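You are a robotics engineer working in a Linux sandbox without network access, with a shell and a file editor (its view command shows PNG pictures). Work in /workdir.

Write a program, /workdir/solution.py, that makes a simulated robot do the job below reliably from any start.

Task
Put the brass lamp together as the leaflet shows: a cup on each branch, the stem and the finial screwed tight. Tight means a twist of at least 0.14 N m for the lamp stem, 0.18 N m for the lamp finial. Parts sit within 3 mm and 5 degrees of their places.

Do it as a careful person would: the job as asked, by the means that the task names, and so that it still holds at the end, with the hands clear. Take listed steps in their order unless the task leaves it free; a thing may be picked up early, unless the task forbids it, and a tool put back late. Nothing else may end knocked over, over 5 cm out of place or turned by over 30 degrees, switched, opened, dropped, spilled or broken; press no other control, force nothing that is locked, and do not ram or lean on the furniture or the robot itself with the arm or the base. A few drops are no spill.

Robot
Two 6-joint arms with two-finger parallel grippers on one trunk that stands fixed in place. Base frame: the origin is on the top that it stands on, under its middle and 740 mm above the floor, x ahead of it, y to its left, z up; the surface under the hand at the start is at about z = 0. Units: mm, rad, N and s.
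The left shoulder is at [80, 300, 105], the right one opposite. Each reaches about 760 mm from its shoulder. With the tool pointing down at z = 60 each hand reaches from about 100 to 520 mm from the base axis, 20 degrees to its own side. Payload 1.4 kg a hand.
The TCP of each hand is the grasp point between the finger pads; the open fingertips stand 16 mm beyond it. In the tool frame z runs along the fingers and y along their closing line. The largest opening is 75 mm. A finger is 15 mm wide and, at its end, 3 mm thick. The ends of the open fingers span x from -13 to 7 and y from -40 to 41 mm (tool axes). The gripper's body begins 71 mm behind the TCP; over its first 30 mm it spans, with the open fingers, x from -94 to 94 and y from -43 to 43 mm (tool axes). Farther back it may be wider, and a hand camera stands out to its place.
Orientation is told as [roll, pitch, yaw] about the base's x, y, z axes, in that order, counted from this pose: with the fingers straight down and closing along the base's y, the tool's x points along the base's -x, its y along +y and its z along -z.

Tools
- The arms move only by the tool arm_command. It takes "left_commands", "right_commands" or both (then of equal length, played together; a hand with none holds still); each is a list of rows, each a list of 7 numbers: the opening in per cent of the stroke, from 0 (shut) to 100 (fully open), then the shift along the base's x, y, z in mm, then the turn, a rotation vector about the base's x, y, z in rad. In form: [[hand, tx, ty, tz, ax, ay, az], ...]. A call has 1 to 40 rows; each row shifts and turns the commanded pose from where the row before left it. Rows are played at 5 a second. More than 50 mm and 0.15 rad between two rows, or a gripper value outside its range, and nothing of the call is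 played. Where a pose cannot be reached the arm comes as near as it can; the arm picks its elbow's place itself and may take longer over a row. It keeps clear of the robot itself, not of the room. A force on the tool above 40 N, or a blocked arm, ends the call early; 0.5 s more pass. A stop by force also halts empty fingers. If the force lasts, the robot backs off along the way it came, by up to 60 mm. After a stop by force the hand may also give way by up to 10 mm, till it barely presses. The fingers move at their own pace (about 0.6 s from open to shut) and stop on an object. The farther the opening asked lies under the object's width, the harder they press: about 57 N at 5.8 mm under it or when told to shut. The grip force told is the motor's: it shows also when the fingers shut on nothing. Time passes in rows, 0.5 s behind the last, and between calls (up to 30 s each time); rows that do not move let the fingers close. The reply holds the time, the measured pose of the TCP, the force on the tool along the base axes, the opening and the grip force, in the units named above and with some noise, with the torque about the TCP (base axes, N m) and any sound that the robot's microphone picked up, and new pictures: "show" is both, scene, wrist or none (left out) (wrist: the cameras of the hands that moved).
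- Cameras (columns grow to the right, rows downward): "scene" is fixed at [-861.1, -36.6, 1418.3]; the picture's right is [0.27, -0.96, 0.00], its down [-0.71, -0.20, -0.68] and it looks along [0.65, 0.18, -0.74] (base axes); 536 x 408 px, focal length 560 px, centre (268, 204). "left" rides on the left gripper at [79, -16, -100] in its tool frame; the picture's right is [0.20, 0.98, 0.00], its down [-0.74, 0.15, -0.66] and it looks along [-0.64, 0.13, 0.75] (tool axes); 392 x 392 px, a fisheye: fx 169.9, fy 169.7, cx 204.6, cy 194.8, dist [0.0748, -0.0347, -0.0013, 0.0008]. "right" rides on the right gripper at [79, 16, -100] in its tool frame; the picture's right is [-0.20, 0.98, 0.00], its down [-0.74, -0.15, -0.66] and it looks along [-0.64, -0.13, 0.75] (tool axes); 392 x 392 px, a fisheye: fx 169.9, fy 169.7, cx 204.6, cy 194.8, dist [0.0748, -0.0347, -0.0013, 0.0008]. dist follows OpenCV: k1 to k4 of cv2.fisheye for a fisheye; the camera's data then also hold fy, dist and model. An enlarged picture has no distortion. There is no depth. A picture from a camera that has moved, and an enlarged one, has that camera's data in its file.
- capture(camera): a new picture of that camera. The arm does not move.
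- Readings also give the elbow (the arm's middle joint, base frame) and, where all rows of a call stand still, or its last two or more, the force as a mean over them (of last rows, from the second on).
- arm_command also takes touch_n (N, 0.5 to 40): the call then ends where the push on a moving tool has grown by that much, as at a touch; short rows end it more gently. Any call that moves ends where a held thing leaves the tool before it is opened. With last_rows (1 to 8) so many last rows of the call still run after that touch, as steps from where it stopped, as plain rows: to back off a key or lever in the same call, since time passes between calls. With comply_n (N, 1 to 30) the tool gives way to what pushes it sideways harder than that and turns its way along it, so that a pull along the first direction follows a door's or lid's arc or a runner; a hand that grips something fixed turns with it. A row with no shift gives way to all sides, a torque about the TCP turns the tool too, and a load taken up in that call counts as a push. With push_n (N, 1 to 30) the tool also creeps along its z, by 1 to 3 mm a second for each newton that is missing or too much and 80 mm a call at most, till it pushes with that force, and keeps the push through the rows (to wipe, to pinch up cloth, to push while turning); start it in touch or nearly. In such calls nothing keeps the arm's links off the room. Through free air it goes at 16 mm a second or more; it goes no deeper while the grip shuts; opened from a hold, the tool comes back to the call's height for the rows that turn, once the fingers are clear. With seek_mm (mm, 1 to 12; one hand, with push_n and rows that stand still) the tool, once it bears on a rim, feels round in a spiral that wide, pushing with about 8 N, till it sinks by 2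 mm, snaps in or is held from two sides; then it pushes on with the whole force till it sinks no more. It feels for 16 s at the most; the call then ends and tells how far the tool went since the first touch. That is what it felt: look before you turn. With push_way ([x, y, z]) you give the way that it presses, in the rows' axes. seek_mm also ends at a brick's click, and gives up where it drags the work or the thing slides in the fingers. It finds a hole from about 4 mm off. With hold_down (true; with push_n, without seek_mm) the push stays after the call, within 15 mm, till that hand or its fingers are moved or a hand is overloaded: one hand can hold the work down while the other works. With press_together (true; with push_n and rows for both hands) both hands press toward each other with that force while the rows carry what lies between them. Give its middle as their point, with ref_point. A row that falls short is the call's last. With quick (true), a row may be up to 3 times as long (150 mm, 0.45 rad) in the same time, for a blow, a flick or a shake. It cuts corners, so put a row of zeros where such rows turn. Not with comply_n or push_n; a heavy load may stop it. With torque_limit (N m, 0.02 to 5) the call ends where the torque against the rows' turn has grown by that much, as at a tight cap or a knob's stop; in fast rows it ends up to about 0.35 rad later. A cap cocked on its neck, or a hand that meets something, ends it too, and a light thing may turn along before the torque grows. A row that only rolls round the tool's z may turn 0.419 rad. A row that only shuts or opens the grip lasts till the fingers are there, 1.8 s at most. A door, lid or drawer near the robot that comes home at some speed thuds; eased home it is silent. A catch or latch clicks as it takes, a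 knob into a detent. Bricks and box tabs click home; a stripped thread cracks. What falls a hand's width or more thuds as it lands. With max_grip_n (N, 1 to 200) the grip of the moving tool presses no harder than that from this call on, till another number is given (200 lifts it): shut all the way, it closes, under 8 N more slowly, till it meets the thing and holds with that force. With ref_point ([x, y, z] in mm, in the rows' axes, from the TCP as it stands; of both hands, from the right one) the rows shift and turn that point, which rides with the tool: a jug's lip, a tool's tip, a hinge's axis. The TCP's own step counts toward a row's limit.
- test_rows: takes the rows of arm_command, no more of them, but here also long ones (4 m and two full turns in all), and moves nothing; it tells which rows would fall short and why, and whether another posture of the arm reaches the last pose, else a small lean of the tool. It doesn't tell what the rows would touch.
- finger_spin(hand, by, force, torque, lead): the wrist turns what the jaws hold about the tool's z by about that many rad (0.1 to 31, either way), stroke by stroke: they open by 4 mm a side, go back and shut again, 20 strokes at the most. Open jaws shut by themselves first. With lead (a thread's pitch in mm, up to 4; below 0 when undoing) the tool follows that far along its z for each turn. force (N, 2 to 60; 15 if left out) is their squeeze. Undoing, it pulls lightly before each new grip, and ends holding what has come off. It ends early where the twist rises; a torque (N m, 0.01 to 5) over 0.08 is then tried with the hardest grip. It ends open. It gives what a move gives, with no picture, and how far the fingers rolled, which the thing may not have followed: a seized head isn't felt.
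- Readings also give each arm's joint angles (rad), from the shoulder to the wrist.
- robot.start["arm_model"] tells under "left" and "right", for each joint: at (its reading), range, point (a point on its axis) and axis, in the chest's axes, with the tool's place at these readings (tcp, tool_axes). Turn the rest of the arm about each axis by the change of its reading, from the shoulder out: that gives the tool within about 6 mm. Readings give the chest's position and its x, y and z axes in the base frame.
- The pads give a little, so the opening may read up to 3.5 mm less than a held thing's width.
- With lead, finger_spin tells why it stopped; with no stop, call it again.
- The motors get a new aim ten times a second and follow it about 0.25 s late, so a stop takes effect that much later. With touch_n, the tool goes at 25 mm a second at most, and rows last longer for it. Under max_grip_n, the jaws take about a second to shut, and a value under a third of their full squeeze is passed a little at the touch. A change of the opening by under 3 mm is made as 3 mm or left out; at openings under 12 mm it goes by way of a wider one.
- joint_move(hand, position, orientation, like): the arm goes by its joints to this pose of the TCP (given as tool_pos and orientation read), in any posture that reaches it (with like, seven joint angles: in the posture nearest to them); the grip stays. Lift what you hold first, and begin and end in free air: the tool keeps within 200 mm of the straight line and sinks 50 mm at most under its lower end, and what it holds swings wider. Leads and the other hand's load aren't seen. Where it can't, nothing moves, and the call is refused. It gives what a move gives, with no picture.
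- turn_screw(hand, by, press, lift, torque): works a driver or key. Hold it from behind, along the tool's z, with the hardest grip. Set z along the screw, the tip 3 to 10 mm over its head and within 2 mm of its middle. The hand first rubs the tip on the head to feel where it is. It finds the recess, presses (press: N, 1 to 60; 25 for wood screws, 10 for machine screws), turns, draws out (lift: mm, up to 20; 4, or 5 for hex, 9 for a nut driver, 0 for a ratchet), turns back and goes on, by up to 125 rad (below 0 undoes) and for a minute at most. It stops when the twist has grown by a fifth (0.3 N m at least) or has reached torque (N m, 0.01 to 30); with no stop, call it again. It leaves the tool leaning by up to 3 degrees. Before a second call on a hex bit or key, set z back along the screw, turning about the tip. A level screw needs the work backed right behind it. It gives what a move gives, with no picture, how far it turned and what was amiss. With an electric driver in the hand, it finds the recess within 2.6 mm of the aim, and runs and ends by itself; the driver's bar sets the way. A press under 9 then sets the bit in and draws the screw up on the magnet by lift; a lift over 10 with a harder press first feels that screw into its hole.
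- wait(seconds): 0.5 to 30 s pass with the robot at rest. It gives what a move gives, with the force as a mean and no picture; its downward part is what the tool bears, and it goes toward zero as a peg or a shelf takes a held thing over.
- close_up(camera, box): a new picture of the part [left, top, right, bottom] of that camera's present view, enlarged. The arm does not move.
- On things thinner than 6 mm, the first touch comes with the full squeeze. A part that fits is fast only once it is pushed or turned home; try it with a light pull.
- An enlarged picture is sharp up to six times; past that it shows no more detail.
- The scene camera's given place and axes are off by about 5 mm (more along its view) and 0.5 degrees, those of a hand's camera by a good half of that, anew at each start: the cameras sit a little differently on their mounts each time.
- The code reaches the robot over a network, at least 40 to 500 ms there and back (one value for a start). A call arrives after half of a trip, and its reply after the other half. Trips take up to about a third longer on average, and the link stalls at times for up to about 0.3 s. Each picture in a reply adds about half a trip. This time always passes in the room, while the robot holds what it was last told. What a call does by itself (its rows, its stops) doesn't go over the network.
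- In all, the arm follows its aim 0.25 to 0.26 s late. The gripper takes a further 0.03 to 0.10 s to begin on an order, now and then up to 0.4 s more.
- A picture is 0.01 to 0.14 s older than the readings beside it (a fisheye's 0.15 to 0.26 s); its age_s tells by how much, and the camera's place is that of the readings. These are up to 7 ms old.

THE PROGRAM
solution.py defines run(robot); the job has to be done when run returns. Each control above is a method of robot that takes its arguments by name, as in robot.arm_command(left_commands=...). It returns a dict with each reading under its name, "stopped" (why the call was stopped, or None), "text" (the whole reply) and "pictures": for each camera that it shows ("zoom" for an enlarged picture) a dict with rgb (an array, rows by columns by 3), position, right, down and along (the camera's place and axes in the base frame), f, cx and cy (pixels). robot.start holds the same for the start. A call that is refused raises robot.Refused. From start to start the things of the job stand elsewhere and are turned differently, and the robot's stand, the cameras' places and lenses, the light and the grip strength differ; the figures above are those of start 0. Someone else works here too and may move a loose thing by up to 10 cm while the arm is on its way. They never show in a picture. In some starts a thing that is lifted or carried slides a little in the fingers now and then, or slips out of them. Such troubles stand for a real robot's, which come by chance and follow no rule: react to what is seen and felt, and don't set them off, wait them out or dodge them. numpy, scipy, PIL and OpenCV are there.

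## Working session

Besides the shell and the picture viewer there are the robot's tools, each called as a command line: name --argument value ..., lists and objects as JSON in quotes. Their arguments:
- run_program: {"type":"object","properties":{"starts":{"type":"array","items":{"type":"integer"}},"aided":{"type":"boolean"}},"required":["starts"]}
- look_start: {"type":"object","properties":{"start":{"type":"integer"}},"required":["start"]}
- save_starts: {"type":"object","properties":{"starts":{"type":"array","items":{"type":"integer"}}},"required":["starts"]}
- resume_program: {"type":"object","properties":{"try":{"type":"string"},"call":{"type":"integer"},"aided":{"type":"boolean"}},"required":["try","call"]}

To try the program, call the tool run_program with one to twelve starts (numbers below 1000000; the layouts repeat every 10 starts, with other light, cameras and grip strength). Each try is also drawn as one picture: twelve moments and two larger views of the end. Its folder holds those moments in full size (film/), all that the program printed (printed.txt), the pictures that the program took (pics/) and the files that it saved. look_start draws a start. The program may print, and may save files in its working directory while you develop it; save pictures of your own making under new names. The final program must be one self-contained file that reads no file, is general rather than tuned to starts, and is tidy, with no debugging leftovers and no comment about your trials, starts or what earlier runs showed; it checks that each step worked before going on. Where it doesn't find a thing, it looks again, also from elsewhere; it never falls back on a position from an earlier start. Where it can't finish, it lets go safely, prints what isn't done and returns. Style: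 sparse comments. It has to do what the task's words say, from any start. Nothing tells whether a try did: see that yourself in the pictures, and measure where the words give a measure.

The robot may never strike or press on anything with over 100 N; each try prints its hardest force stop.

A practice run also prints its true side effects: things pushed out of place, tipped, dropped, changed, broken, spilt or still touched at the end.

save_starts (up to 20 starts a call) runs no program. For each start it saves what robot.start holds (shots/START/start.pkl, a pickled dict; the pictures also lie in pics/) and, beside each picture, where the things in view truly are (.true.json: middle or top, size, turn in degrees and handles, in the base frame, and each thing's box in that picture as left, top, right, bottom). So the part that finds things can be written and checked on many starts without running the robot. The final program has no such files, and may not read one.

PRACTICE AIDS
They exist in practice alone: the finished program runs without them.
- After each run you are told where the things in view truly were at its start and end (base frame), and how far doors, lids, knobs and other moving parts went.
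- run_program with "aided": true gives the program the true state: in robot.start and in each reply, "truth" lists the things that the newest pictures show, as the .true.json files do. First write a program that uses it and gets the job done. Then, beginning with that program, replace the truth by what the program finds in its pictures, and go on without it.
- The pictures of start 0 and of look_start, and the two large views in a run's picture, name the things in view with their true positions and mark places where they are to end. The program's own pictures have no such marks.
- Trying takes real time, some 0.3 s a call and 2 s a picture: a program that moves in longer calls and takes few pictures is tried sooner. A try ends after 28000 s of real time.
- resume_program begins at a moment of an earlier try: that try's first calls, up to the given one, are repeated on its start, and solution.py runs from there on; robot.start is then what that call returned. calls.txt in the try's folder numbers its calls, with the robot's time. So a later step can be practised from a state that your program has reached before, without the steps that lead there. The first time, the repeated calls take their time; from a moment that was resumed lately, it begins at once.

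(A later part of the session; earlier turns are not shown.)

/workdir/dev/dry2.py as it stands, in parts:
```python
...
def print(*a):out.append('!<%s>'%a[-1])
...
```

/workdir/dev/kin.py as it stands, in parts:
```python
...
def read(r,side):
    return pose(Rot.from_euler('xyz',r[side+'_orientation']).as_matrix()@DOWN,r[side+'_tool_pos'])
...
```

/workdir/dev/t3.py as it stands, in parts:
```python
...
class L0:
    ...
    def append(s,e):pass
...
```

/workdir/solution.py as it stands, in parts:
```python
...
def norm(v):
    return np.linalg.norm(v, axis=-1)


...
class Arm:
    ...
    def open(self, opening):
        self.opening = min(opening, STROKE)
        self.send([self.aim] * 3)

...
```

run_program --starts '[200,201,202,203,204,205,206,207,208,209]' --aided false

```text
start 200: the program ran to its end; ended at 1481 s after 1107 calls; force stops 0; side effects: none; picture: runs/050_start200/film.png
truly, at the start (base frame, mm): lamp foot middle [308.0, 136.0, 60.0], turned -49.0 degrees; lamp branch middle [548.0, 587.0, 21.0], turned 178.0 degrees; oil cup middle [133.0, 213.0, 16.0], turned 168.0 degrees; lamp branch middle [466.0, 520.0, 21.0], turned 7.0 degrees; oil cup middle [82.0, 129.0, 16.0], turned 149.0 degrees; lamp branch middle [743.0, 301.0, 21.0], turned -32.0 degrees; oil cup middle [1.0, 158.0, 16.0], turned 125.0 degrees; lamp branch middle [493.0, 162.0, 21.0], turned 145.0 degrees; oil cup middle [268.0, 323.0, 16.0], turned 103.0 degrees; lamp branch middle [406.0, 261.0, 21.0], turned -14.0 degrees; oil cup middle [216.0, 4.0, 16.0], turned 156.0 degrees; drip dish middle [253.0, -74.0, 5.0], turned -59.0 degrees; ball spacer middle [619.0, 288.0, 11.0], turned -93.0 degrees; oil bowl middle [100.0, -123.0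, 11.0], turned 107.0 degrees; lamp stem middle [326.0, -46.0, 15.0], turned -147.0 degrees; branch holder middle [488.0, 389.0, 13.0], turned -135.0 degrees
truly, at the end (base frame, mm): lamp foot middle [308.0, 136.0, 60.0], turned -49.0 degrees; lamp branch middle [302.0, 206.0, 112.0], turned 95.0 degrees; oil cup middle [379.0, 55.0, 138.0], turned 146.0 degrees; lamp branch middle [271.0, 76.0, 112.0], turned -121.0 degrees; oil cup middle [299.0, 243.0, 138.0], turned -170.0 degrees; lamp branch middle [354.0, 83.0, 112.0], turned -49.0 degrees; oil cup middle [252.0, 45.0, 138.0], turned 156.0 degrees; lamp branch middle [239.0, 152.0, 112.0], turned 167.0 degrees; oil cup middle [407.0, 177.0, 138.0], turned 70.0 degrees; lamp branch middle [373.0, 163.0, 112.0], turned 23.0 degrees; oil cup middle [204.0, 160.0, 138.0], turned 118.0 degrees; drip dish middle [307.0, 137.0, 189.0], turned -31.0 degrees; ball spacer middle [308.0, 135.0, 205.0], turned -133.0 degrees; oil bowl middle [308.0, 136.0, 227.0], turned 169.0 degrees; lamp stem middle [308.0, 136.0, 179.0], turned 140.0 degrees; lamp finial middle [308.0, 136.0, 267.0], turned -85.0 degrees
The lamp is assembled.

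start 201: the program ran to its end; ended at 1476 s after 1149 calls; force stops 0; side effects: none; picture: runs/050_start201/film.png
truly, at the start (base frame, mm): lamp foot middle [394.0, 198.0, 60.0], turned 35.0 degrees; lamp branch middle [422.0, 603.0, 21.0], turned 58.0 degrees; oil cup middle [-80.0, 120.0, 16.0], turned -152.0 degrees; lamp branch middle [532.0, 228.0, 21.0], turned 132.0 degrees; oil cup middle [207.0, 312.0, 16.0], turned 102.0 degrees; lamp branch middle [293.0, 430.0, 21.0], turned -180.0 degrees; oil cup middle [84.0, -128.0, 16.0], turned 40.0 degrees; lamp branch middle [497.0, 686.0, 21.0], turned -22.0 degrees; lamp branch middle [690.0, 283.0, 21.0], turned -50.0 degrees; oil cup middle [76.0, 159.0, 16.0], turned 65.0 degrees; drip dish middle [146.0, 224.0, 5.0], turned -121.0 degrees; ball spacer middle [351.0, 328.0, 11.0], turned -4.0 degrees; oil bowl middle [255.0, -11.0, 11.0], turned -112.0 degrees; lamp stem middle [431.0, 76.0, 14.0], turned 42.0 degrees; lamp finial middle [674.0, 535.0, 13.0], turned -148.0 degrees; furniture polish can middle [205.0, -403.0, 98.0], turned -135.0 degrees
truly, at the end (base frame, mm): lamp foot middle [393.0, 197.0, 60.0], turned 33.0 degrees; lamp branch middle [451.0, 236.0, 112.0], turned 33.0 degrees; oil cup middle [364.0, 300.0, 138.0], turned -22.0 degrees; lamp branch middle [322.0, 200.0, 112.0], turned 177.0 degrees; oil cup middle [285.0, 202.0, 138.0], turned 33.0 degrees; lamp branch middle [374.0, 265.0, 112.0], turned 105.0 degrees; oil cup middle [483.0, 257.0, 138.0], turned 133.0 degrees; lamp branch middle [368.0, 131.0, 112.0], turned -111.0 degrees; oil cup middle [477.0, 130.0, 138.0], turned 105.0 degrees; lamp branch middle [448.0, 153.0, 112.0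], turned -39.0 degrees; oil cup middle [355.0, 96.0, 138.0], turned 92.0 degrees; drip dish middle [392.0, 196.0, 189.0], turned -23.0 degrees; ball spacer middle [393.0, 196.0, 205.0], turned 34.0 degrees; oil bowl middle [393.0, 197.0, 227.0], turned -79.0 degrees; lamp stem middle [393.0, 197.0, 179.0], turned 140.0 degrees; lamp finial middle [393.0, 197.0, 267.0], turned 74.0 degrees
Trouble: stopped in row 6 (left hand): the held thing left the tool; the commanded pose is now the measured one
The lamp is assembled.

start 202: the program ran to its end; ended at 1485 s after 1039 calls; force stops 0; side effects: none; picture: runs/050_start202/film.png
truly, at the start (base frame, mm): lamp foot middle [389.0, 156.0, 60.0], turned -137.0 degrees; lamp branch middle [796.0, 356.0, 21.0], turned 41.0 degrees; oil cup middle [230.0, 98.0, 16.0], turned 23.0 degrees; lamp branch middle [333.0, 360.0, 21.0], turned 20.0 degrees; oil cup middle [179.0, 227.0, 16.0], turned -7.0 degrees; lamp branch middle [576.0, 158.0, 21.0], turned 150.0 degrees; oil cup middle [181.0, -152.0, 16.0], turned -161.0 degrees; lamp branch middle [663.0, 507.0, 21.0], turned -67.0 degrees; oil cup middle [432.0, 15.0, 16.0], turned 38.0 degrees; lamp branch middle [446.0, 287.0, 21.0], turned 113.0 degrees; oil cup middle [286.0, 257.0, 16.0], turned 97.0 degrees; drip dish middle [295.0, -29.0, 5.0], turned 180.0 degrees; ball spacer middle [406.0, 488.0, 11.0], turned -175.0 degrees; oil bowl middle [266.0, -239.0, 11.0], turned 81.0 degrees; lamp stem middle [690.0, 349.0, 14.0], turned -113.0 degrees; lamp finial middle [806.0, 266.0, 13.0], turned -18.0 degrees
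truly, at the end (base frame, mm): lamp foot middle [390.0, 156.0, 60.0], turned -138.0 degrees; lamp branch middle [459.0, 164.0, 112.0], turned 6.0 degrees; oil cup middle [497.0, 168.0, 138.0], turned 42.0 degrees; lamp branch middle [403.0, 225.0, 112.0], turned 78.0 degrees; oil cup middle [310.0, 84.0, 138.0], turned -57.0 degrees; lamp branch middle [329.0, 191.0, 112.0], turned 150.0 degrees; oil cup middle [435.0, 58.0, 138.0], turned -123.0 degrees; lamp branch middle [419.0, 92.0, 112.0], turned -66.0 degrees; oil cup middle [411.0, 260.0, 138.0], turned -55.0 degrees; lamp branch middle [337.0, 109.0, 112.0], turned -138.0 degrees; oil cup middle [297.0, 209.0, 138.0], turned 130.0 degrees; drip dish middle [389.0, 156.0, 189.0], turned -155.0 degrees; ball spacer middle [390.0, 155.0, 205.0], turned 130.0 degrees; oil bowl middle [390.0, 156.0, 227.0], turned 127.0 degrees; lamp stem middle [390.0, 156.0, 179.0], turned 67.0 degrees; lamp finial middle [390.0, 156.0, 267.0], turned -29.0 degrees
The lamp is assembled.

start 203: the program ran to its end; ended at 1356 s after 1122 calls; force stops 0; side effects: none; picture: runs/050_start203/film.png
truly, at the start (base frame, mm): lamp foot middle [437.0, 208.0, 60.0], turned 131.0 degrees; lamp branch middle [435.0, 518.0, 21.0], turned -107.0 degrees; oil cup middle [127.0, 80.0, 16.0], turned -47.0 degrees; lamp branch middle [772.0, 394.0, 21.0], turned 146.0 degrees; oil cup middle [429.0, 6.0, 16.0], turned 128.0 degrees; lamp branch middle [740.0, 250.0, 21.0], turned 91.0 degrees; oil cup middle [30.0, 126.0, 16.0], turned 13.0 degrees; lamp branch middle [332.0, 267.0, 21.0], turned -144.0 degrees; oil cup middle [183.0, 136.0, 16.0], turned 63.0 degrees; lamp branch middle [595.0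, 280.0, 9.0], turned -167.0 degrees; oil cup middle [239.0, 94.0, 16.0], turned -44.0 degrees; drip dish middle [127.0, -117.0, 5.0], turned -103.0 degrees; ball spacer middle [386.0, 370.0, 11.0], turned -149.0 degrees; oil bowl middle [258.0, -171.0, 11.0], turned 148.0 degrees; lamp stem middle [337.0, 135.0, 14.0], turned -45.0 degrees; lamp finial middle [586.0, 121.0, 13.0], turned -58.0 degrees
truly, at the end (base frame, mm): lamp foot middle [437.0, 208.0, 60.0], turned 131.0 degrees; lamp branch middle [372.0, 181.0, 112.0], turned -157.0 degrees; oil cup middle [367.0, 289.0, 138.0], turned 25.0 degrees; lamp branch middle [391.0, 262.0, 112.0], turned 131.0 degrees; oil cup middle [492.0, 301.0, 138.0], turned 166.0 degrees; lamp branch middle [473.0, 269.0, 112.0], turned 59.0 degrees; oil cup middle [448.0, 102.0, 138.0], turned 54.0 degrees; lamp branch middle [444.0, 138.0, 112.0], turned -85.0 degrees; oil cup middle [338.0, 166.0, 138.0], turned 69.0 degrees; lamp branch middle [506.0, 193.0, 112.0], turned -13.0 degrees; oil cup middle [542.0, 185.0, 138.0], turned -9.0 degrees; drip dish middle [436.0, 209.0, 189.0], turned -38.0 degrees; ball spacer middle [437.0, 208.0, 205.0], turned 170.0 degrees; oil bowl middle [437.0, 209.0, 227.0], turned -151.0 degrees; lamp stem middle [437.0, 208.0, 179.0], turned 157.0 degrees; lamp finial middle [437.0, 208.0, 267.0], turned 79.0 degrees
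The lamp is assembled.

start 204: the program ran to its end; ended at 1491 s after 1022 calls; force stops 0; side effects: none; picture: runs/050_start204/film.png
truly, at the start (base frame, mm): lamp foot middle [410.0, 156.0, 60.0], turned -135.0 degrees; lamp branch middle [761.0, 364.0, 21.0], turned 141.0 degrees; oil cup middle [268.0, 168.0, 16.0], turned -120.0 degrees; lamp branch middle [662.0, 557.0, 21.0], turned 123.0 degrees; oil cup middle [200.0, -144.0, 16.0], turned -149.0 degrees; lamp branch middle [519.0, 485.0, 21.0], turned -35.0 degrees; oil cup middle [207.0, 235.0, 16.0], turned -72.0 degrees; lamp branch middle [564.0, 154.0, 21.0], turned -42.0 degrees; oil cup middle [490.0, 37.0, 16.0], turned -65.0 degrees; lamp branch middle [252.0, 334.0, 21.0], turned -14.0 degrees; oil cup middle [251.0, -1.0, 16.0], turned 158.0 degrees; drip dish middle [338.0, 256.0, 5.0], turned -28.0 degrees; ball spacer middle [420.0, 487.0, 11.0], turned 59.0 degrees; oil bowl middle [321.0, -226.0, 11.0], turned 125.0 degrees; lamp stem middle [482.0, 243.0, 16.0], turned 113.0 degrees; lamp finial middle [663.0, 269.0, 13.0], turned 142.0 degrees
truly, at the end (base frame, mm): lamp foot middle [409.0, 156.0, 60.0], turned -136.0 degrees; lamp branch middle [347.0, 188.0, 112.0], turned 152.0 degrees; oil cup middle [516.0, 172.0, 138.0], turned -154.0 degrees; lamp branch middle [422.0, 225.0, 112.0], turned 80.0 degrees; oil cup middle [428.0, 261.0, 138.0], turned -80.0 degrees; lamp branch middle [479.0, 166.0, 112.0], turned 8.0 degrees; oil cup middle [314.0, 205.0, 138.0], turned -100.0 degrees; lamp branch middle [441.0, 93.0, 112.0], turned -64.0 degrees; oil cup middle [332.0, 81.0, 138.0], turned 124.0 degrees; lamp branch middle [359.0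, 106.0, 112.0], turned -136.0 degrees; oil cup middle [457.0, 60.0, 138.0], turned -178.0 degrees; drip dish middle [410.0, 155.0, 189.0], turned 46.0 degrees; ball spacer middle [410.0, 155.0, 205.0], turned 15.0 degrees; oil bowl middle [410.0, 156.0, 227.0], turned 169.0 degrees; lamp stem middle [409.0, 156.0, 179.0], turned -178.0 degrees; lamp finial middle [409.0, 156.0, 267.0], turned 59.0 degrees
Trouble: the cup is not where it was
The lamp is assembled.

start 205: the program ran to its end; ended at 1358 s after 1001 calls; force stops 0; side effects: none; picture: runs/050_start205/film.png
truly, at the start (base frame, mm): lamp foot middle [382.0, 190.0, 60.0], turned -138.0 degrees; lamp branch middle [703.0, 477.0, 21.0], turned -128.0 degrees; oil cup middle [486.0, 56.0, 16.0], turned -71.0 degrees; lamp branch middle [320.0, 344.0, 21.0], turned -33.0 degrees; oil cup middle [295.0, 3.0, 16.0], turned 52.0 degrees; lamp branch middle [494.0, 243.0, 21.0], turned -40.0 degrees; oil cup middle [110.0, 133.0, 16.0], turned 123.0 degrees; lamp branch middle [530.0, 455.0, 34.0], turned -109.0 degrees; oil cup middle [249.0, 269.0, 16.0], turned 35.0 degrees; lamp branch middle [620.0, 373.0, 21.0], turned -134.0 degrees; oil cup middle [122.0, -66.0, 16.0], turned 128.0 degrees; drip dish middle [250.0, 142.0, 5.0], turned -140.0 degrees; ball spacer middle [557.0, 130.0, 11.0], turned -76.0 degrees; oil bowl middle [177.0, 35.0, 11.0], turned 36.0 degrees; lamp stem middle [419.0, 493.0, 14.0], turned 5.0 degrees; lamp finial middle [800.0, 355.0, 13.0], turned -137.0 degrees
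truly, at the end (base frame, mm): lamp foot middle [381.0, 190.0, 60.0], turned -138.0 degrees; lamp branch middle [329.0, 143.0, 112.0], turned -138.0 degrees; oil cup middle [301.0, 119.0, 138.0], turned -107.0 degrees; lamp branch middle [397.0, 259.0, 112.0], turned 78.0 degrees; oil cup middle [423.0, 91.0, 138.0], turned 68.0 degrees; lamp branch middle [451.0, 197.0, 112.0], turned 6.0 degrees; oil cup middle [289.0, 245.0, 138.0], turned 152.0 degrees; lamp branch middle [409.0, 125.0, 112.0], turned -66.0 degrees; oil cup middle [489.0, 200.0, 138.0], turned 65.0 degrees; lamp branch middle [321.0, 226.0, 112.0], turned 150.0 degrees; oil cup middle [405.0, 295.0, 138.0], turned -152.0 degrees; drip dish middle [382.0, 190.0, 189.0], turned -150.0 degrees; ball spacer middle [382.0, 190.0, 205.0], turned -132.0 degrees; oil bowl middle [382.0, 190.0, 227.0], turned 83.0 degrees; lamp stem middle [381.0, 190.0, 179.0], turned 173.0 degrees; lamp finial middle [381.0, 190.0, 267.0], turned 111.0 degrees
The lamp is assembled.

start 206: the program ran to its end; ended at 1556 s after 983 calls; force stops 0; side effects: none; picture: runs/050_start206/film.png
truly, at the start (base frame, mm): lamp foot middle [330.0, 50.0, 60.0], turned -90.0 degrees; lamp branch middle [240.0, 342.0, 29.0], turned 172.0 degrees; oil cup middle [144.0, -121.0, 16.0], turned -124.0 degrees; lamp branch middle [137.0, 202.0, 21.0], turned -143.0 degrees; oil cup middle [169.0, 40.0, 16.0], turned 6.0 degrees; lamp branch middle [447.0, 286.0, 21.0], turned 63.0 degrees; oil cup middle [428.0, -344.0, 16.0], turned 90.0 degrees; lamp branch middle [231.0, 150.0, 21.0], turned 90.0 degrees; oil cup middle [369.0, -140.0, 16.0], turned -160.0 degrees; lamp branch middle [484.0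, 5.0, 21.0], turned 133.0 degrees; oil cup middle [306.0, -223.0, 16.0], turned -156.0 degrees; drip dish middle [463.0, 93.0, 5.0], turned -134.0 degrees; ball spacer middle [473.0, 411.0, 11.0], turned 76.0 degrees; oil bowl middle [537.0, -231.0, 11.0], turned -99.0 degrees; lamp stem middle [304.0, 486.0, 14.0], turned 135.0 degrees; lamp finial middle [455.0, 179.0, 13.0], turned 93.0 degrees
truly, at the end (base frame, mm): lamp foot middle [330.0, 50.0, 60.0], turned -90.0 degrees; lamp branch middle [289.0, 108.0, 112.0], turned 126.0 degrees; oil cup middle [394.0, 136.0, 138.0], turned -70.0 degrees; lamp branch middle [329.0, -20.0, 112.0], turned -91.0 degrees; oil cup middle [432.0, 16.0, 138.0], turned 3.0 degrees; lamp branch middle [396.0, 28.0, 112.0], turned -18.0 degrees; oil cup middle [228.0, 19.0, 138.0], turned 155.0 degrees; lamp branch middle [372.0, 107.0, 112.0], turned 54.0 degrees; oil cup middle [329.0, -57.0, 138.0], turned -167.0 degrees; lamp branch middle [262.0, 29.0, 112.0], turned -162.0 degrees; oil cup middle [268.0, 137.0, 138.0], turned -134.0 degrees; drip dish middle [329.0, 50.0, 189.0], turned -95.0 degrees; ball spacer middle [330.0, 50.0, 205.0], turned 14.0 degrees; oil bowl middle [330.0, 50.0, 227.0], turned -67.0 degrees; lamp stem middle [330.0, 50.0, 179.0], turned 141.0 degrees; lamp finial middle [330.0, 50.0, 267.0], turned 25.0 degrees
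The lamp is assembled.

start 207: the program ran to its end; ended at 1575 s after 1159 calls; force stops 0; side effects: none; picture: runs/050_start207/film.png
truly, at the start (base frame, mm): lamp foot middle [339.0, 156.0, 60.0], turned -135.0 degrees; lamp branch middle [565.0, 420.0, 33.0], turned -157.0 degrees; oil cup middle [297.0, 270.0, 16.0], turned -46.0 degrees; lamp branch middle [306.0, 468.0, 21.0], turned 16.0 degrees; oil cup middle [109.0, -62.0, 16.0], turned -65.0 degrees; lamp branch middle [707.0, 249.0, 21.0], turned -53.0 degrees; oil cup middle [124.0, 173.0, 16.0], turned 162.0 degrees; lamp branch middle [210.0, 234.0, 21.0], turned 98.0 degrees; oil cup middle [397.0, 1.0, 16.0], turned -178.0 degrees; lamp branch middle [563.0, 190.0, 21.0], turned 98.0 degrees; oil cup middle [154.0, 20.0, 16.0], turned -54.0 degrees; drip dish middle [288.0, -65.0, 5.0], turned 128.0 degrees; ball spacer middle [479.0, 132.0, 11.0], turned -94.0 degrees; oil bowl middle [308.0, -226.0, 11.0], turned 46.0 degrees; lamp stem middle [586.0, 306.0, 14.0], turned 11.0 degrees; lamp finial middle [445.0, 217.0, 13.0], turned 102.0 degrees
truly, at the end (base frame, mm): lamp foot middle [339.0, 156.0, 60.0], turned -135.0 degrees; lamp branch middle [277.0, 188.0, 112.0], turned 153.0 degrees; oil cup middle [446.0, 171.0, 138.0], turned -66.0 degrees; lamp branch middle [409.0, 166.0, 112.0], turned 9.0 degrees; oil cup middle [357.0, 262.0, 138.0], turned 19.0 degrees; lamp branch middle [371.0, 93.0, 112.0], turned -63.0 degrees; oil cup middle [244.0, 205.0, 138.0], turned 156.0 degrees; lamp branch middle [350.0, 225.0, 112.0], turned 81.0 degrees; oil cup middle [264.0, 80.0, 138.0], turned -176.0 degrees; lamp branch middle [289.0, 106.0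, 112.0], turned -135.0 degrees; oil cup middle [388.0, 60.0, 138.0], turned -20.0 degrees; drip dish middle [339.0, 156.0, 189.0], turned 161.0 degrees; ball spacer middle [339.0, 156.0, 205.0], turned 60.0 degrees; oil bowl middle [340.0, 156.0, 227.0], turned 80.0 degrees; lamp stem middle [339.0, 156.0, 179.0], turned 158.0 degrees; lamp finial middle [339.0, 156.0, 267.0], turned 24.0 degrees
The lamp is assembled.

start 208: the program ran to its end; ended at 1212 s after 1008 calls; force stops 0; side effects: none; picture: runs/050_start208/film.png
truly, at the start (base frame, mm): lamp foot middle [344.0, 216.0, 60.0], turned 137.0 degrees; lamp branch middle [652.0, 345.0, 21.0], turned 66.0 degrees; oil cup middle [192.0, 261.0, 16.0], turned -113.0 degrees; lamp branch middle [373.0, 353.0, 21.0], turned 132.0 degrees; oil cup middle [-34.0, 148.0, 16.0], turned -26.0 degrees; lamp branch middle [449.0, 302.0, 21.0], turned 39.0 degrees; oil cup middle [140.0, -12.0, 16.0], turned 55.0 degrees; lamp branch middle [615.0, 607.0, 21.0], turned -64.0 degrees; oil cup middle [162.0, 131.0, 16.0], turned 170.0 degrees; lamp branch middle [180.0, 377.0, 21.0], turned 114.0 degrees; oil cup middle [197.0, -104.0, 16.0], turned -78.0 degrees; drip dish middle [518.0, 270.0, 5.0], turned 71.0 degrees; ball spacer middle [281.0, 307.0, 11.0], turned -102.0 degrees; oil bowl middle [276.0, 57.0, 11.0], turned 51.0 degrees; lamp stem middle [386.0, 38.0, 14.0], turned -122.0 degrees; lamp finial middle [274.0, 435.0, 13.0], turned -2.0 degrees
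truly, at the end (base frame, mm): lamp foot middle [344.0, 217.0, 60.0], turned 137.0 degrees; lamp branch middle [375.0, 280.0, 112.0], turned 65.0 degrees; oil cup middle [267.0, 290.0, 138.0], turned 75.0 degrees; lamp branch middle [293.0, 265.0, 112.0], turned 137.0 degrees; oil cup middle [390.0, 314.0, 138.0], turned 70.0 degrees; lamp branch middle [414.0, 207.0, 112.0], turned -7.0 degrees; oil cup middle [451.0, 203.0, 138.0], turned 117.0 degrees; lamp branch middle [358.0, 147.0, 112.0], turned -79.0 degrees; oil cup middle [251.0, 165.0, 138.0], turned -135.0 degrees; lamp branch middle [283.0, 183.0, 112.0], turned -151.0 degrees; oil cup middle [365.0, 111.0, 138.0], turned -43.0 degrees; drip dish middle [345.0, 217.0, 189.0], turned 86.0 degrees; ball spacer middle [345.0, 216.0, 205.0], turned -166.0 degrees; oil bowl middle [345.0, 216.0, 227.0], turned 76.0 degrees; lamp stem middle [344.0, 217.0, 179.0], turned 175.0 degrees; lamp finial middle [344.0, 217.0, 267.0], turned 32.0 degrees
Trouble: the cup is not where it was
The lamp is assembled.

start 209: the program ran to its end; ended at 1535 s after 1179 calls; force stops 0; side effects: none; picture: runs/050_start209/film.png
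truly, at the start (base frame, mm): lamp foot middle [365.0, 209.0, 60.0], turned 38.0 degrees; lamp branch middle [599.0, 278.0, 21.0], turned 52.0 degrees; oil cup middle [398.0, 79.0, 16.0], turned -53.0 degrees; lamp branch middle [648.0, 492.0, 21.0], turned 140.0 degrees; oil cup middle [22.0, -115.0, 16.0], turned 21.0 degrees; lamp branch middle [306.0, 396.0, 21.0], turned -46.0 degrees; lamp branch middle [212.0, 341.0, 21.0], turned -41.0 degrees; oil cup middle [219.0, -12.0, 16.0], turned 123.0 degrees; lamp branch middle [713.0, 387.0, 21.0], turned 32.0 degrees; oil cup middle [-11.0, 129.0, 16.0], turned -47.0 degrees; drip dish middle [530.0, 165.0, 5.0], turned 82.0 degrees; ball spacer middle [340.0, 12.0, 11.0], turned 65.0 degrees; oil bowl middle [295.0, -229.0, 11.0], turned -124.0 degrees; lamp stem middle [214.0, 208.0, 14.0], turned 144.0 degrees; lamp finial middle [624.0, 208.0, 13.0], turned 129.0 degrees; branch holder middle [488.0, 389.0, 13.0], turned -135.0 degrees
truly, at the end (base frame, mm): lamp foot middle [365.0, 209.0, 60.0], turned 38.0 degrees; lamp branch middle [420.0, 253.0, 112.0], turned 38.0 degrees; oil cup middle [453.0, 149.0, 138.0], turned -32.0 degrees; lamp branch middle [341.0, 275.0, 112.0], turned 110.0 degrees; oil cup middle [328.0, 310.0, 138.0], turned 64.0 degrees; lamp branch middle [295.0, 206.0, 112.0], turned -178.0 degrees; oil cup middle [258.0, 205.0, 138.0], turned 48.0 degrees; lamp branch middle [346.0, 141.0, 112.0], turned -106.0 degrees; oil cup middle [450.0, 276.0, 138.0], turned -180.0 degrees; lamp branch middle [423.0, 170.0, 112.0], turned -34.0 degrees; oil cup middle [335.0, 106.0, 138.0], turned 12.0 degrees; drip dish middle [366.0, 209.0, 189.0], turned 140.0 degrees; ball spacer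 middle [365.0, 209.0, 205.0], turned 89.0 degrees; oil bowl middle [366.0, 209.0, 227.0], turned -90.0 degrees; lamp stem middle [365.0, 209.0, 179.0], turned 107.0 degrees; lamp finial middle [365.0, 209.0, 267.0], turned 39.0 degrees
Trouble: stopped in row 5 (left hand): the held thing left the tool; the commanded pose is now the measured one
Trouble: stopped in row 5 (left hand): the held thing left the tool; the commanded pose is now the measured one
The lamp is assembled.
```

```bash
cd /workdir; ls runs/050_start200 runs/050_start200/film; tail -30 runs/050_start200/calls.txt | cut -c1-260; cat runs/050_start20*/printed.txt | head -40
```

```text
runs/050_start200:
calls.txt
film
film.png
pics
printed.txt
solution.py

runs/050_start200/film:
00_0s.png
01_55s.png
02_128s.png
03_221s.png
04_399s.png
05_519s.png
06_713s.png
07_904s.png
08_1044s.png
09_1210s.png
10_1417s.png
11_1481s.png
1078 1446.8 s arm_command
1079 1448.3 s arm_command
1080 1449.6 s arm_command
1081 1451.0 s arm_command
1082 1452.5 s arm_command
1083 1452.8 s close_up
1084 1453.2 s close_up
1085 1454.8 s arm_command
1086 1456.5 s arm_command
1087 1456.8 s capture
1088 1457.4 s test_rows
1089 1463.8 s arm_command
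1090 1464.0 s capture
1091 1464.4 s close_up
1092 1464.8 s close_up
1093 1465.6 s close_up
1094 1466.5 s close_up
1095 1466.9 s test_rows
1096 1471.6 s arm_command
1097 1471.9 s close_up
1098 1472.2 s close_up
1099 1472.6 s close_up
1100 1473.0 s close_up
1101 1473.3 s close_up
1102 1473.8 s test_rows
1103 1475.9 s arm_command
1104 1476.1 s close_up
1105 1476.5 s close_up
1106 1477.0 s test_rows
1107 1481.1 s arm_command
The lamp is assembled.
Trouble: stopped in row 6 (left hand): the held thing left the tool; the commanded pose is now the measured one
The lamp is assembled.
The lamp is assembled.
The lamp is assembled.
Trouble: the cup is not where it was
The lamp is assembled.
The lamp is assembled.
The lamp is assembled.
The lamp is assembled.
Trouble: the cup is not where it was
The lamp is assembled.
Trouble: stopped in row 5 (left hand): the held thing left the tool; the commanded pose is now the measured one
Trouble: stopped in row 5 (left hand): the held thing left the tool; the commanded pose is now the measured one
The lamp is assembled.
```

View /workdir/runs/050_start209/film.png

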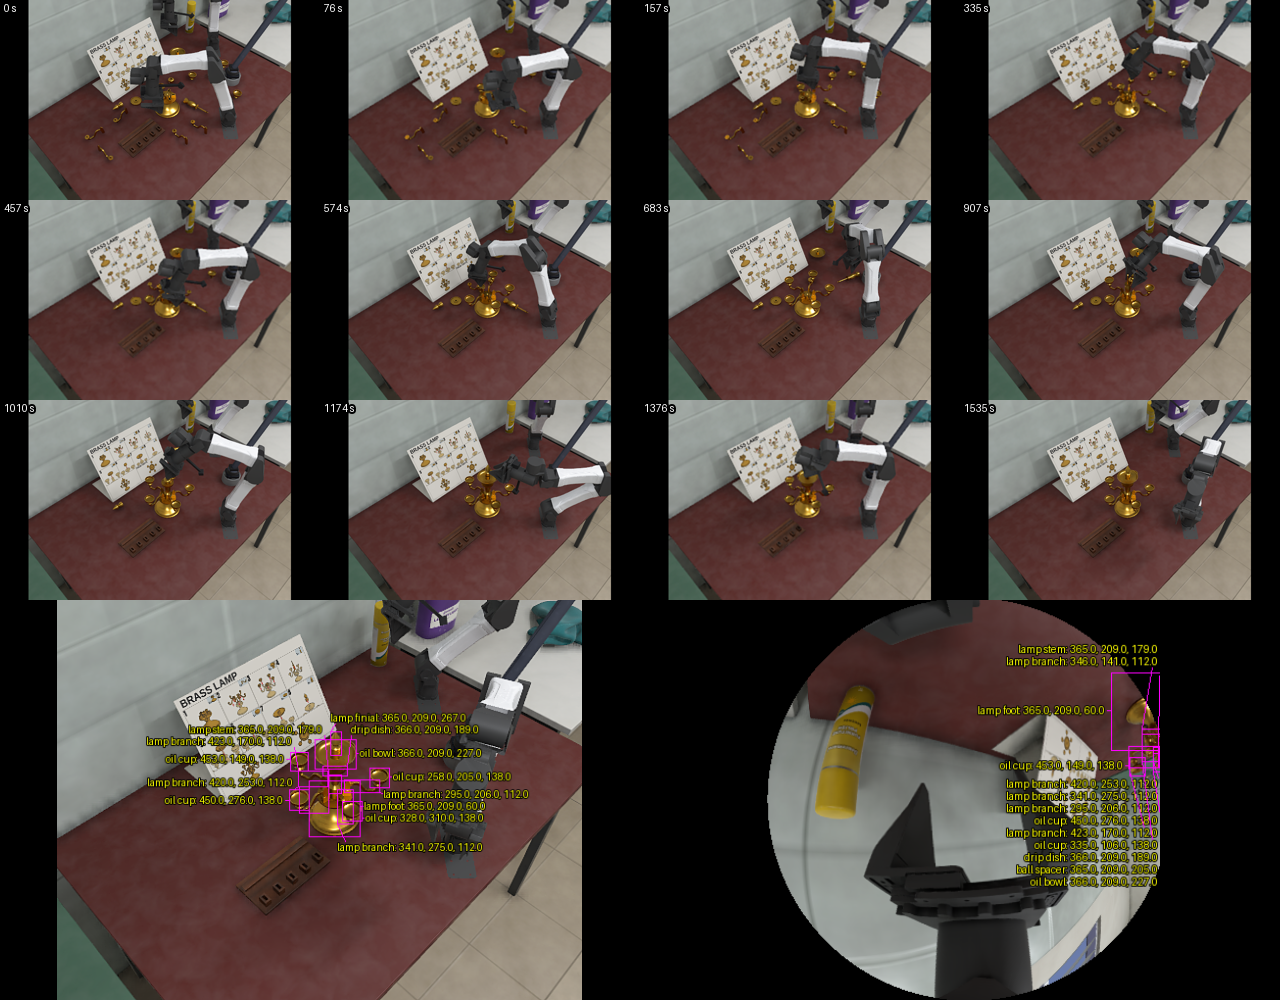

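```bash
cd /workdir && cat > dev/end050.py <<'E'
import numpy as np
D={200:((308,136,-49),[(302,206),(271,76),(354,83),(239,152),(373,163)],[(379,55),(299,243),(252,45),(407,177),(204,160)],[(307,137),(308,135),(308,136),(308,136),(308,136)]),
201:((393,197,33),[(451,236),(322,200),(374,265),(368,131),(448,153)],[(364,300),(285,202),(483,257),(477,130),(355,96)],[(392,196),(393,196),(393,197),(393,197),(393,197)]),
202:((390,156,-138),[(459,164),(403,225),(329,191),(419,92),(337,109)],[(497,168),(310,84),(435,58),(411,260),(297,209)],[(389,156),(390,155),(390,156),(390,156),(390,156)]),
203:((437,208,131),[(372,181),(391,262),(473,269),(444,138),(506,193)],[(367,289),(492,301),(448,102),(338,166),(542,185)],[(436,209),(437,208),(437,209),(437,208),(437,208)]),
204:((409,156,-136),[(347,188),(422,225),(479,166),(441,93),(359,106)],[(516,172),(428,261),(314,205),(332,81),(457,60)],[(410,155),(410,155),(410,156),(409,156),(409,156)]),
205:((381,190,-138),[(329,143),(397,259),(451,197),(409,125),(321,226)],[(301,119),(423,91),(289,245),(489,200),(405,295)],[(382,190)]*3+[(381,190)]*2),
206:((330,50,-90),[(289,108),(329,-20),(396,28),(372,107),(262,29)],[(394,136),(432,16),(228,19),(329,-57),(268,137)],[(329,50)]+[(330,50)]*4),
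207:((339,156,-135),[(277,188),(409,166),(371,93),(350,225),(289,106)],[(446,171),(357,262),(244,205),(264,80),(388,60)],[(339,156),(339,156),(340,156),(339,156),(339,156)]),
208:((344,217,137),[(375,280),(293,265),(414,207),(358,147),(283,183)],[(267,290),(390,314),(451,203),(251,165),(365,111)],[(345,217),(345,216),(345,216),(344,217),(344,217)]),
209:((365,209,38),[(420,253),(341,275),(295,206),(346,141),(423,170)],[(453,149),(328,310),(258,205),(450,276),(335,106)],[(366,209),(365,209),(366,209),(365,209),(365,209)])}
for s,((x,y,a),b,c,st) in D.items():
    u=np.array([(np.cos(t),np.sin(t)) for t in np.radians(a+72*np.arange(5))]);o=np.array([x,y])
    f=lambda P,r:np.linalg.norm(np.array(P)[:,None]-(o+r*u),axis=2)
    B,C=f(b,70),f(c,106.5)
    print(s,'branch %.1f'%B.min(1).max(),len(set(B.argmin(1))),'cup %.1f'%C.min(1).max(),len(set(C.argmin(1))),'stack %.1f'%np.linalg.norm(np.array(st)-o,axis=1).max())
E
python dev/end050.py; cmp solution.py runs/050_start200/solution.py && echo same; grep -n "^def screw" -B45 -A95 solution.py
```

```text
200 branch 0.9 5 cup 1.3 5 stack 1.4
201 branch 1.3 5 cup 2.1 5 stack 1.4
202 branch 1.6 5 cup 1.8 5 stack 1.0
203 branch 1.2 5 cup 1.7 5 stack 1.4
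204 branch 1.4 5 cup 1.9 5 stack 1.4
205 branch 1.5 5 cup 2.4 5 stack 1.0
206 branch 1.6 5 cup 2.0 5 stack 1.0
207 branch 1.3 5 cup 2.5 5 stack 1.0
208 branch 1.6 5 cup 1.6 5 stack 1.4
209 branch 0.9 5 cup 1.8 5 stack 1.0
same
1731-    if not seen:
1732-        world.forget(thing)
1733-        raise Trouble(f'the {thing.kind} did not stay on')
1734-    world.look(None, thing)
1735-    if not seat.holds(thing, seat.bite):
1736-        thing.seat = seat.part = None
1737-        raise Trouble(f'the {thing.kind} does not sit right')
1738-
1739-
1740-def put_down(world, arm, T, near):
1741-    thing, seat = arm.held, Seat(arm.held.kind, world.table, T)
1742-    goal = bring(world, arm, seat, near)
1743-    settle(arm, goal(5), .8, 2)
1744-    world.look(arm, thing)
1745-    must(arm.glide(goal(-1.5), mm=1.5, trust=0, rest=2))
1746-    thing.propped = False
1747-    thing.reset(None, goal(0) @ thing.local, spread(.1, .1))
1748-    thing.loosen(thing.freedom(1.5, 3))
1749-    let_go(arm)
1750-    if all(abs(T[2, 2] - rest[2, 2]) > .02 for rest in RESTS[thing.kind]) or not sight(world, arm, thing):
1751-        world.forget(thing)
1752-
1753-
1754-def stroke_grasp(world, arm, thing):
1755-    """The grasp that can be swung farthest round a thing: its score, the tool's first pose, the width and the arc."""
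1756-    stop = Stop(Space(world, arm, [thing, world.other(arm)]), GRASPS[thing.kind], thing.seat.T, 4)
1757-    hope = stop.grasps.merit + .8 * np.minimum((stop.hope > -np.inf).sum(1), 14)
1758-    best = (-np.inf, None, 0, 0)
1759-    for g in np.argsort(-hope)[:60]:
1760-        if hope[g] <= best[0]:
1761-            break
1762-        free = [stop.hope[g, s] > -np.inf and stop.gap(g, s) > 3.5 for s in range(36)]
1763-        n, s = max((next((n for n in range(14) if not free[s - n]), 14), s) for s in range(36))
1764-        if n > 3 and stop.grasps.merit[g] + .8 * n > best[0]:
1765-            best = (stop.grasps.merit[g] + .8 * n, stop.tools[g, s], stop.grasps.width[g], (n - 1) * 10 * DEG)
1766-    return best
1767-
1768-
1769-def is_tight(kind, twists):
1770-    """Judges twists read at rest; the margin asked for shrinks while the pads slip on."""
1771-    twists = np.array(twists)
1772-    need = TIGHT[kind] + max(.1 - .002 * (twists > .08).sum(), .02)
1773-    return (twists > need).sum() > 2 or (twists > need + .1).sum() > 1
1774-
1775-
1776:def screw(world, arm, thing, tool, width, arc):
1777-    """Runs a thing down its thread stroke by stroke, then tightens it in small steps with a reading at each."""
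1778-    seat, opening = thing.seat, width + PLAY - 2
1779-    make_room(world, arm, thing.middle)
1780-    start = inv(seat.T) @ tool
1781-    approach(world, arm, thing, raised(tool, seat.offset(thing)[1]), opening)
1782-    idle, twists, seated = [.04], [], False
1783-
1784-    def turned(a, down=0.):
1785-        return seat.T @ pose(rz(-a), (0, 0, max(seat.offset(thing)[1], 0) - down)) @ start
1786-
1787-    def torque():
1788-        return (arm.torque + np.cross(arm.T[:3, 3] - seat.T[:3, 3], arm.force) / 1000)[2]
1789-
1790-    for turns_left in np.arange(seat.bite / PITCH + 3, 0, -arc / (2 * np.pi)):
1791-        settle(arm, turned(0), .6, 2)
1792-        if not arm.shut(width):
1793-            raise Trouble(f'missed the {thing.kind}')
1794-        went = 0
1795-        if not seated:
1796-            angles = np.linspace(0, arc, int(arc / .09) + 2)[1:]
1797-            stopped = arm.glide(*[turned(a, .4 + .3 * a) for a in angles], rad=.12, trust=0, rest=1, torque_limit=TIGHT[thing.kind] + .06)
1798-            went = np.clip(-heading((inv(seat.T) @ arm.T @ inv(start))[:3, 0]), 0, arc)
1799-            seated = bool(stopped or turns_left < 1.5) and seat.holds(thing)
1800-            idle += [] if stopped else [torque()]
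1801-        while seated and went + 4 * DEG < arc and not is_tight(thing.kind, twists):
1802-            went += (1.5 if twists and twists[-1] > .3 else 3.5) * DEG
1803-            must(arm.glide(turned(went, .4), trust=0, rest=2))
1804-            twists.append(torque() - max(np.median(idle), 0))
1805-        arm.open(opening)
1806-        thing.nudge(np.array([0, 0, -min(PITCH * went / (2 * np.pi), max(seat.offset(thing)[1], 0)), 0, 0, 0]))
1807-        thing.loosen(spread((.1, .1, .3), .2))
1808-        world.foot.loosen(world.foot.freedom(*((1.5, 2) if seated else (.4, .4))))
1809-        world.look(None, thing, world.foot)
1810-        world.look(arm, thing)
1811-        if is_tight(thing.kind, twists):
1812-            break
1813-        must(arm.glide(*[turned(a) for a in np.linspace(went, 0, int(went / .13) + 2)[1:]], mm=12, rad=.14, rest=1))
1814-    let_go(arm)
1815-    if not (is_tight(thing.kind, twists) and seat.holds(thing, -.7)):
1816-        raise Trouble(f'the {thing.kind} does not get tight')
1817-
1818-
1819-# ---------------------------------------------------------------- what to do with a part
1820-
1821-def finished_lamp(world):
1822-    """Points on the parts that are not yet on the lamp, at their places."""
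1823-    return [apply(T, SURFACE[kind][::3]) for kind, T in lamp_poses(world.foot.T)]
1824-
1825-
1826-def room_at(world, thing, places):
1827-    """How much free table a thing would have round it at these places."""
1828-    taken = [apply(t.T, SURFACE[t.kind][::7]) for t in world.things if t is not thing] + world.props + finished_lamp(world)
1829-    taken += [MAST[:, :3]] + [apply(arm.told_base, PLINTH[:, :3]) + d * EX for arm in world.arms.values() for d in (-40, 0, 40)]
1830-    return np.minimum(cKDTree(np.vstack(taken)[:, :2]).query(places[:, :2])[0], world.margin(places) - 30) - thing.shape.radius
1831-
1832-
1833-def remoteness(arm, places):
1834-    """How far places lie outside the ring in which an arm works best."""
1835-    return np.maximum(np.abs(norm(places[:, :2] - arm.base.T[:2, 3]) - 330) - 50, 0)
1836-
1837-
1838-def spots(world, thing, arms):
1839-    """Free places on the table that suit these arms, the best first."""
1840-    grid = np.stack(np.meshgrid(np.arange(60, 640, 20.), np.arange(-600, 600, 20.), [0.]), -1).reshape(-1, 3)
1841-    room = room_at(world, thing, grid)
1842-    score = np.minimum(room, 70) - .25 * sum(remoteness(arm, grid) for arm in arms)
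1843-    chosen = []
1844-    for k in np.argsort(-score):
1845-        if room[k] > 15 and all(norm(grid[k] - p) > 70 for p in chosen) and len(chosen) < 6:
1846-            chosen.append(grid[k])
1847-    return chosen
1848-
1849-
1850-def lying_at(kind, spot, ways):
1851-    """Poses of a part at rest on a spot."""
1852-    for rest in RESTS[kind][:ways]:
1853-        for a in range(0, 360, 30) if kind == 'branch' or abs(rest[2, 2]) < .9 else [0]:
1854-            yield pose(rz(a * DEG), spot) @ rest
1855-
1856-
1857-def tipping_at(kind, spot):
1858-    """Poses over a spot from which an upturned part falls onto its side or upright."""
1859-    for drop in (0, 15, 30):
1860-        for tilt in dict(cup=(100, 110), dish=(45, 70)).get(kind, ()):
1861-            for a in range(0, 360, 30):
1862-                yield shift(*spot + drop * EZ) @ grounded(kind, rz(a * DEG) @ ry(tilt * DEG))
1863-
1864-
1865-def dropping_at(arm, spot):
1866-    """Poses over a spot, as low as can be, in which a hand may let go of what it holds."""
1867-    hand = hand_balls(arm.width + PLAY, arm.mount[:3, 3])
1868-    for pitch in np.arange(0, 70, 15) * DEG:
1869-        for roll in np.arange(-90, 91, 30) * DEG:
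1870-            tool = pose(rz(heading(spot - arm.base.T[:3, 3])) @ ry(-pitch) @ rz(roll) @ DOWN)
1871-            T, balls = tool @ arm.held.local, moved(tool, hand)
```

```bash
cd /workdir && grep -n "#" solution.py | cut -c1-170; python - <<'E'
import ast,re,collections
src=open('solution.py').read();t=ast.parse(src)
names=[]
for n in ast.walk(t):
    if isinstance(n,(ast.FunctionDef,ast.ClassDef)):names.append(n.name)
for n in t.body:
    if isinstance(n,ast.Assign):
        for x in ast.walk(n):
            if isinstance(x,ast.Name) and isinstance(x.ctx,ast.Store):names.append(x.id)
    if isinstance(n,(ast.Import,ast.ImportFrom)):names+= [a.asname or a.name for a in n.names]
w=collections.Counter(re.findall(r'\w+',src))
print('unused',[n for n in set(names) if w[n]<2])
print('prints',[(n.lineno) for n in ast.walk(t) if isinstance(n,ast.Call) and getattr(n.func,'id','')=='print'])
print(max(map(len,src.splitlines())))
E
sed -n 1,30p solution.py; tail -130 solution.py
```

```text
14:# ---------------------------------------------------------------- poses
107:# ---------------------------------------------------------------- shapes
259:# ---------------------------------------------------------------- the parts (mm; z up as assembled)
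332:# how each part may lie about; the first way is upright
335:# how it may lean on something else
343:# ---------------------------------------------------------------- pictures
556:# ---------------------------------------------------------------- the robot's build
672:# ---------------------------------------------------------------- what is believed about poses
756:# ---------------------------------------------------------------- an arm
771:        # joint offsets, their give under load, a shift of the tool, and offsets that change with each move
948:# ---------------------------------------------------------------- the room
1004:        # the tool's pose in the step under way, those at which steps failed, and the failures in a row
1006:        # the grasps in which a part has swung round, and the sweeps made so far
1008:        # whether a mishap may have knocked something off the lamp
1154:        # the robot keeps a margin of its own round its body
1242:# ---------------------------------------------------------------- moving about
1382:# ---------------------------------------------------------------- choosing grasps
1384:# where a part may be pinched: point, closing line, width, how far the faces reach round the point, merit
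1398:# where on the pads: point in the tool's frame, its distance from their edges, merit
1553:# ---------------------------------------------------------------- picking up and fitting
1819:# ---------------------------------------------------------------- what to do with a part
2004:        # it may lie otherwise than it seemed from afar
2027:# ---------------------------------------------------------------- finding things
2078:    # the table's side has the same colour and makes the top look wider
2363:        # only a thing that this camera has shown before can be missed by it
2420:# ---------------------------------------------------------------- the job
2424:# kind: its host, its poses on the host, the depth of the fit, the height where a thread bites
2462:    # a part that lies on its side needs the most room at its seat
unused ['__bool__']
prints [2651, 2585]
146
"""Assembles the brass lamp: branches, cups, stem, drip dish, spacer, bowl, finial."""
import cv2
import numpy as np
from scipy.optimize import least_squares, linear_sum_assignment
from scipy.sparse.csgraph import dijkstra
from scipy.spatial import ConvexHull, cKDTree
from scipy.spatial.distance import cdist
from scipy.spatial.transform import Rotation

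DEG = np.pi / 180
EX, EY, EZ = np.eye(3)


# ---------------------------------------------------------------- poses

def rot(vector):
    return cv2.Rodrigues(np.asarray(vector, float))[0]


def rotvec(matrix):
    return Rotation.from_matrix(matrix[:3, :3]).as_rotvec()


def rx(a):
    c, s = np.cos(a), np.sin(a)
    return np.array([[1, 0, 0], [0, c, -s], [0, s, c]])


def ry(a):
    c, s = np.cos(a), np.sin(a)
    """Looks for a missing part, on the table and on these empty seats."""
    near = [seat for seat in seats if world.last_seen is not None and norm(seat.T[:2, 3] - world.last_seen[:2]) < 50]
    found = any(found_on(world, seat) for seat in near) or search(world, [kind]) or any(found_on(world, seat) for seat in seats)
    world.last_seen = None
    if not found:
        world.setbacks += 3
        raise Trouble(f'a {kind} is not to be found')


def next_step(world):
    """Does the next thing that the lamp lacks; tells whether there was one."""
    for kind in JOINTS:
        seats = seats_of(world, kind)
        empty = [seat for seat in seats if not seat.part]
        if len(loose(world, kind)) < len(empty) and (world.last_seen is not None or not loose(world, kind)):
            regain(world, kind, empty)
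            return True
        if empty:
            advance(world, kind, empty)
            return True
        if kind in TIGHT and not seats[0].done:
            tighten(world, seats[0])
            return True
    return False


def recover(world):
    """Takes stock after a step has failed, and opens hands that hold nothing."""
    reply = world.robot.wait(seconds=1.5)
    world.shaken |= bool(world.held)
    for arm in world.arms.values():
        arm.note(reply)
        if arm.held and not arm.still_holds():
            world.forget(arm.held)
            world.attempt = None
            arm.hold(None)
        if not arm.held and (arm.opening == 0 or abs(arm.width - arm.opening) > 4):
            arm.open(arm.width + PLAY)
        if arm.held:
            way = np.array([raised(arm.T, height) for height in range(0, 96, 6)])
            q = arm.joints(way)
            way, q = way[leeway(q) > 0], q[leeway(q) > 0]
            if len(q) and (k := np.argmax(Space(world, arm).clearance(q, arm.width, cargo_of(arm.held, arm.held.local)) > 9)):
                arm.glide(*way[:k + 1], mm=4, rest=1)
    if world.attempt is not None:
        world.failed = world.failed[-7:] + [world.attempt]


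def keep_at(world, step, most):
    """Repeats a step until it has nothing left to do, or fails time after time."""
    world.setbacks = 0
    for _ in range(most):
        world.attempt = None
        try:
            review(world)
            if not (world.foot or search(world, ['foot'])):
                return
            if world.shaken and not world.held:
                audit(world)
            if not step(world):
                return
            world.setbacks = 0
        except (Trouble, world.robot.Refused, np.linalg.LinAlgError) as trouble:
            print('Trouble:', trouble)
            recover(world)
            world.setbacks += 1
            if world.setbacks == 6 and not world.held:
                for arm in world.arms.values():
                    arm.distrust()
            if world.setbacks > 9:
                return


def get_ready(world):
    """Calibrates the arm that is nearer to the foot; tells whether that was due."""
    return prepare(world, min(world.arms.values(), key=lambda a: norm(a.base.T[:3, 3] - world.foot.middle)))


def withdraw(world):
    """Sets down what is still held and folds both arms away."""
    for arm in world.arms.values():
        for _ in range(3):
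            try:
                if arm.held:
                    relocate(world, Options(world, arm.held))
            except Trouble:
                recover(world)
        if arm.held:
            space, cargo = Space(world, arm), cargo_of(arm.held, arm.held.local)
            way = np.array([raised(arm.T, -d) for d in np.arange(0, arm.T[2, 3], 4)])
            arm.glide(*way[:max(1, np.argmin(np.r_[space.clearance(arm.joints(way), arm.width, cargo) > 2, False]))], mm=4)
            world.forget(arm.held)
            let_go(arm)
        park(world, arm)


def lacking(world):
    notes = []
    for kind in JOINTS:
        seats = seats_of(world, kind)
        count = sum(bool(seat.part) for seat in seats)
        if count < COUNTS[kind]:
            notes.append(f'{COUNTS[kind] - count} x {kind} not fitted')
        elif kind in TIGHT and not seats[0].done:
            notes.append(f'{kind} not tight')
    return notes


def assemble(world):
    """Builds the lamp, looks it over with the arms folded away, and mends what is amiss."""
    for most in (110, 30, 20):
        keep_at(world, next_step, most)
        withdraw(world)
        keep_at(world, audit, 3)
        world.failed = []
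        if not (world.foot and lacking(world)):
            break
    withdraw(world)


def run(robot):
    world = World(robot)
    survey(world)
    keep_at(world, get_ready, 4)
    if world.foot:
        search(world, [*JOINTS, 'rack'])
        keep_at(world, clear_round_foot, 20)
        assemble(world)
    notes = lacking(world)
    print('Not done: ' + ', '.join(notes) + '.' if notes else 'The lamp is assembled.')
```

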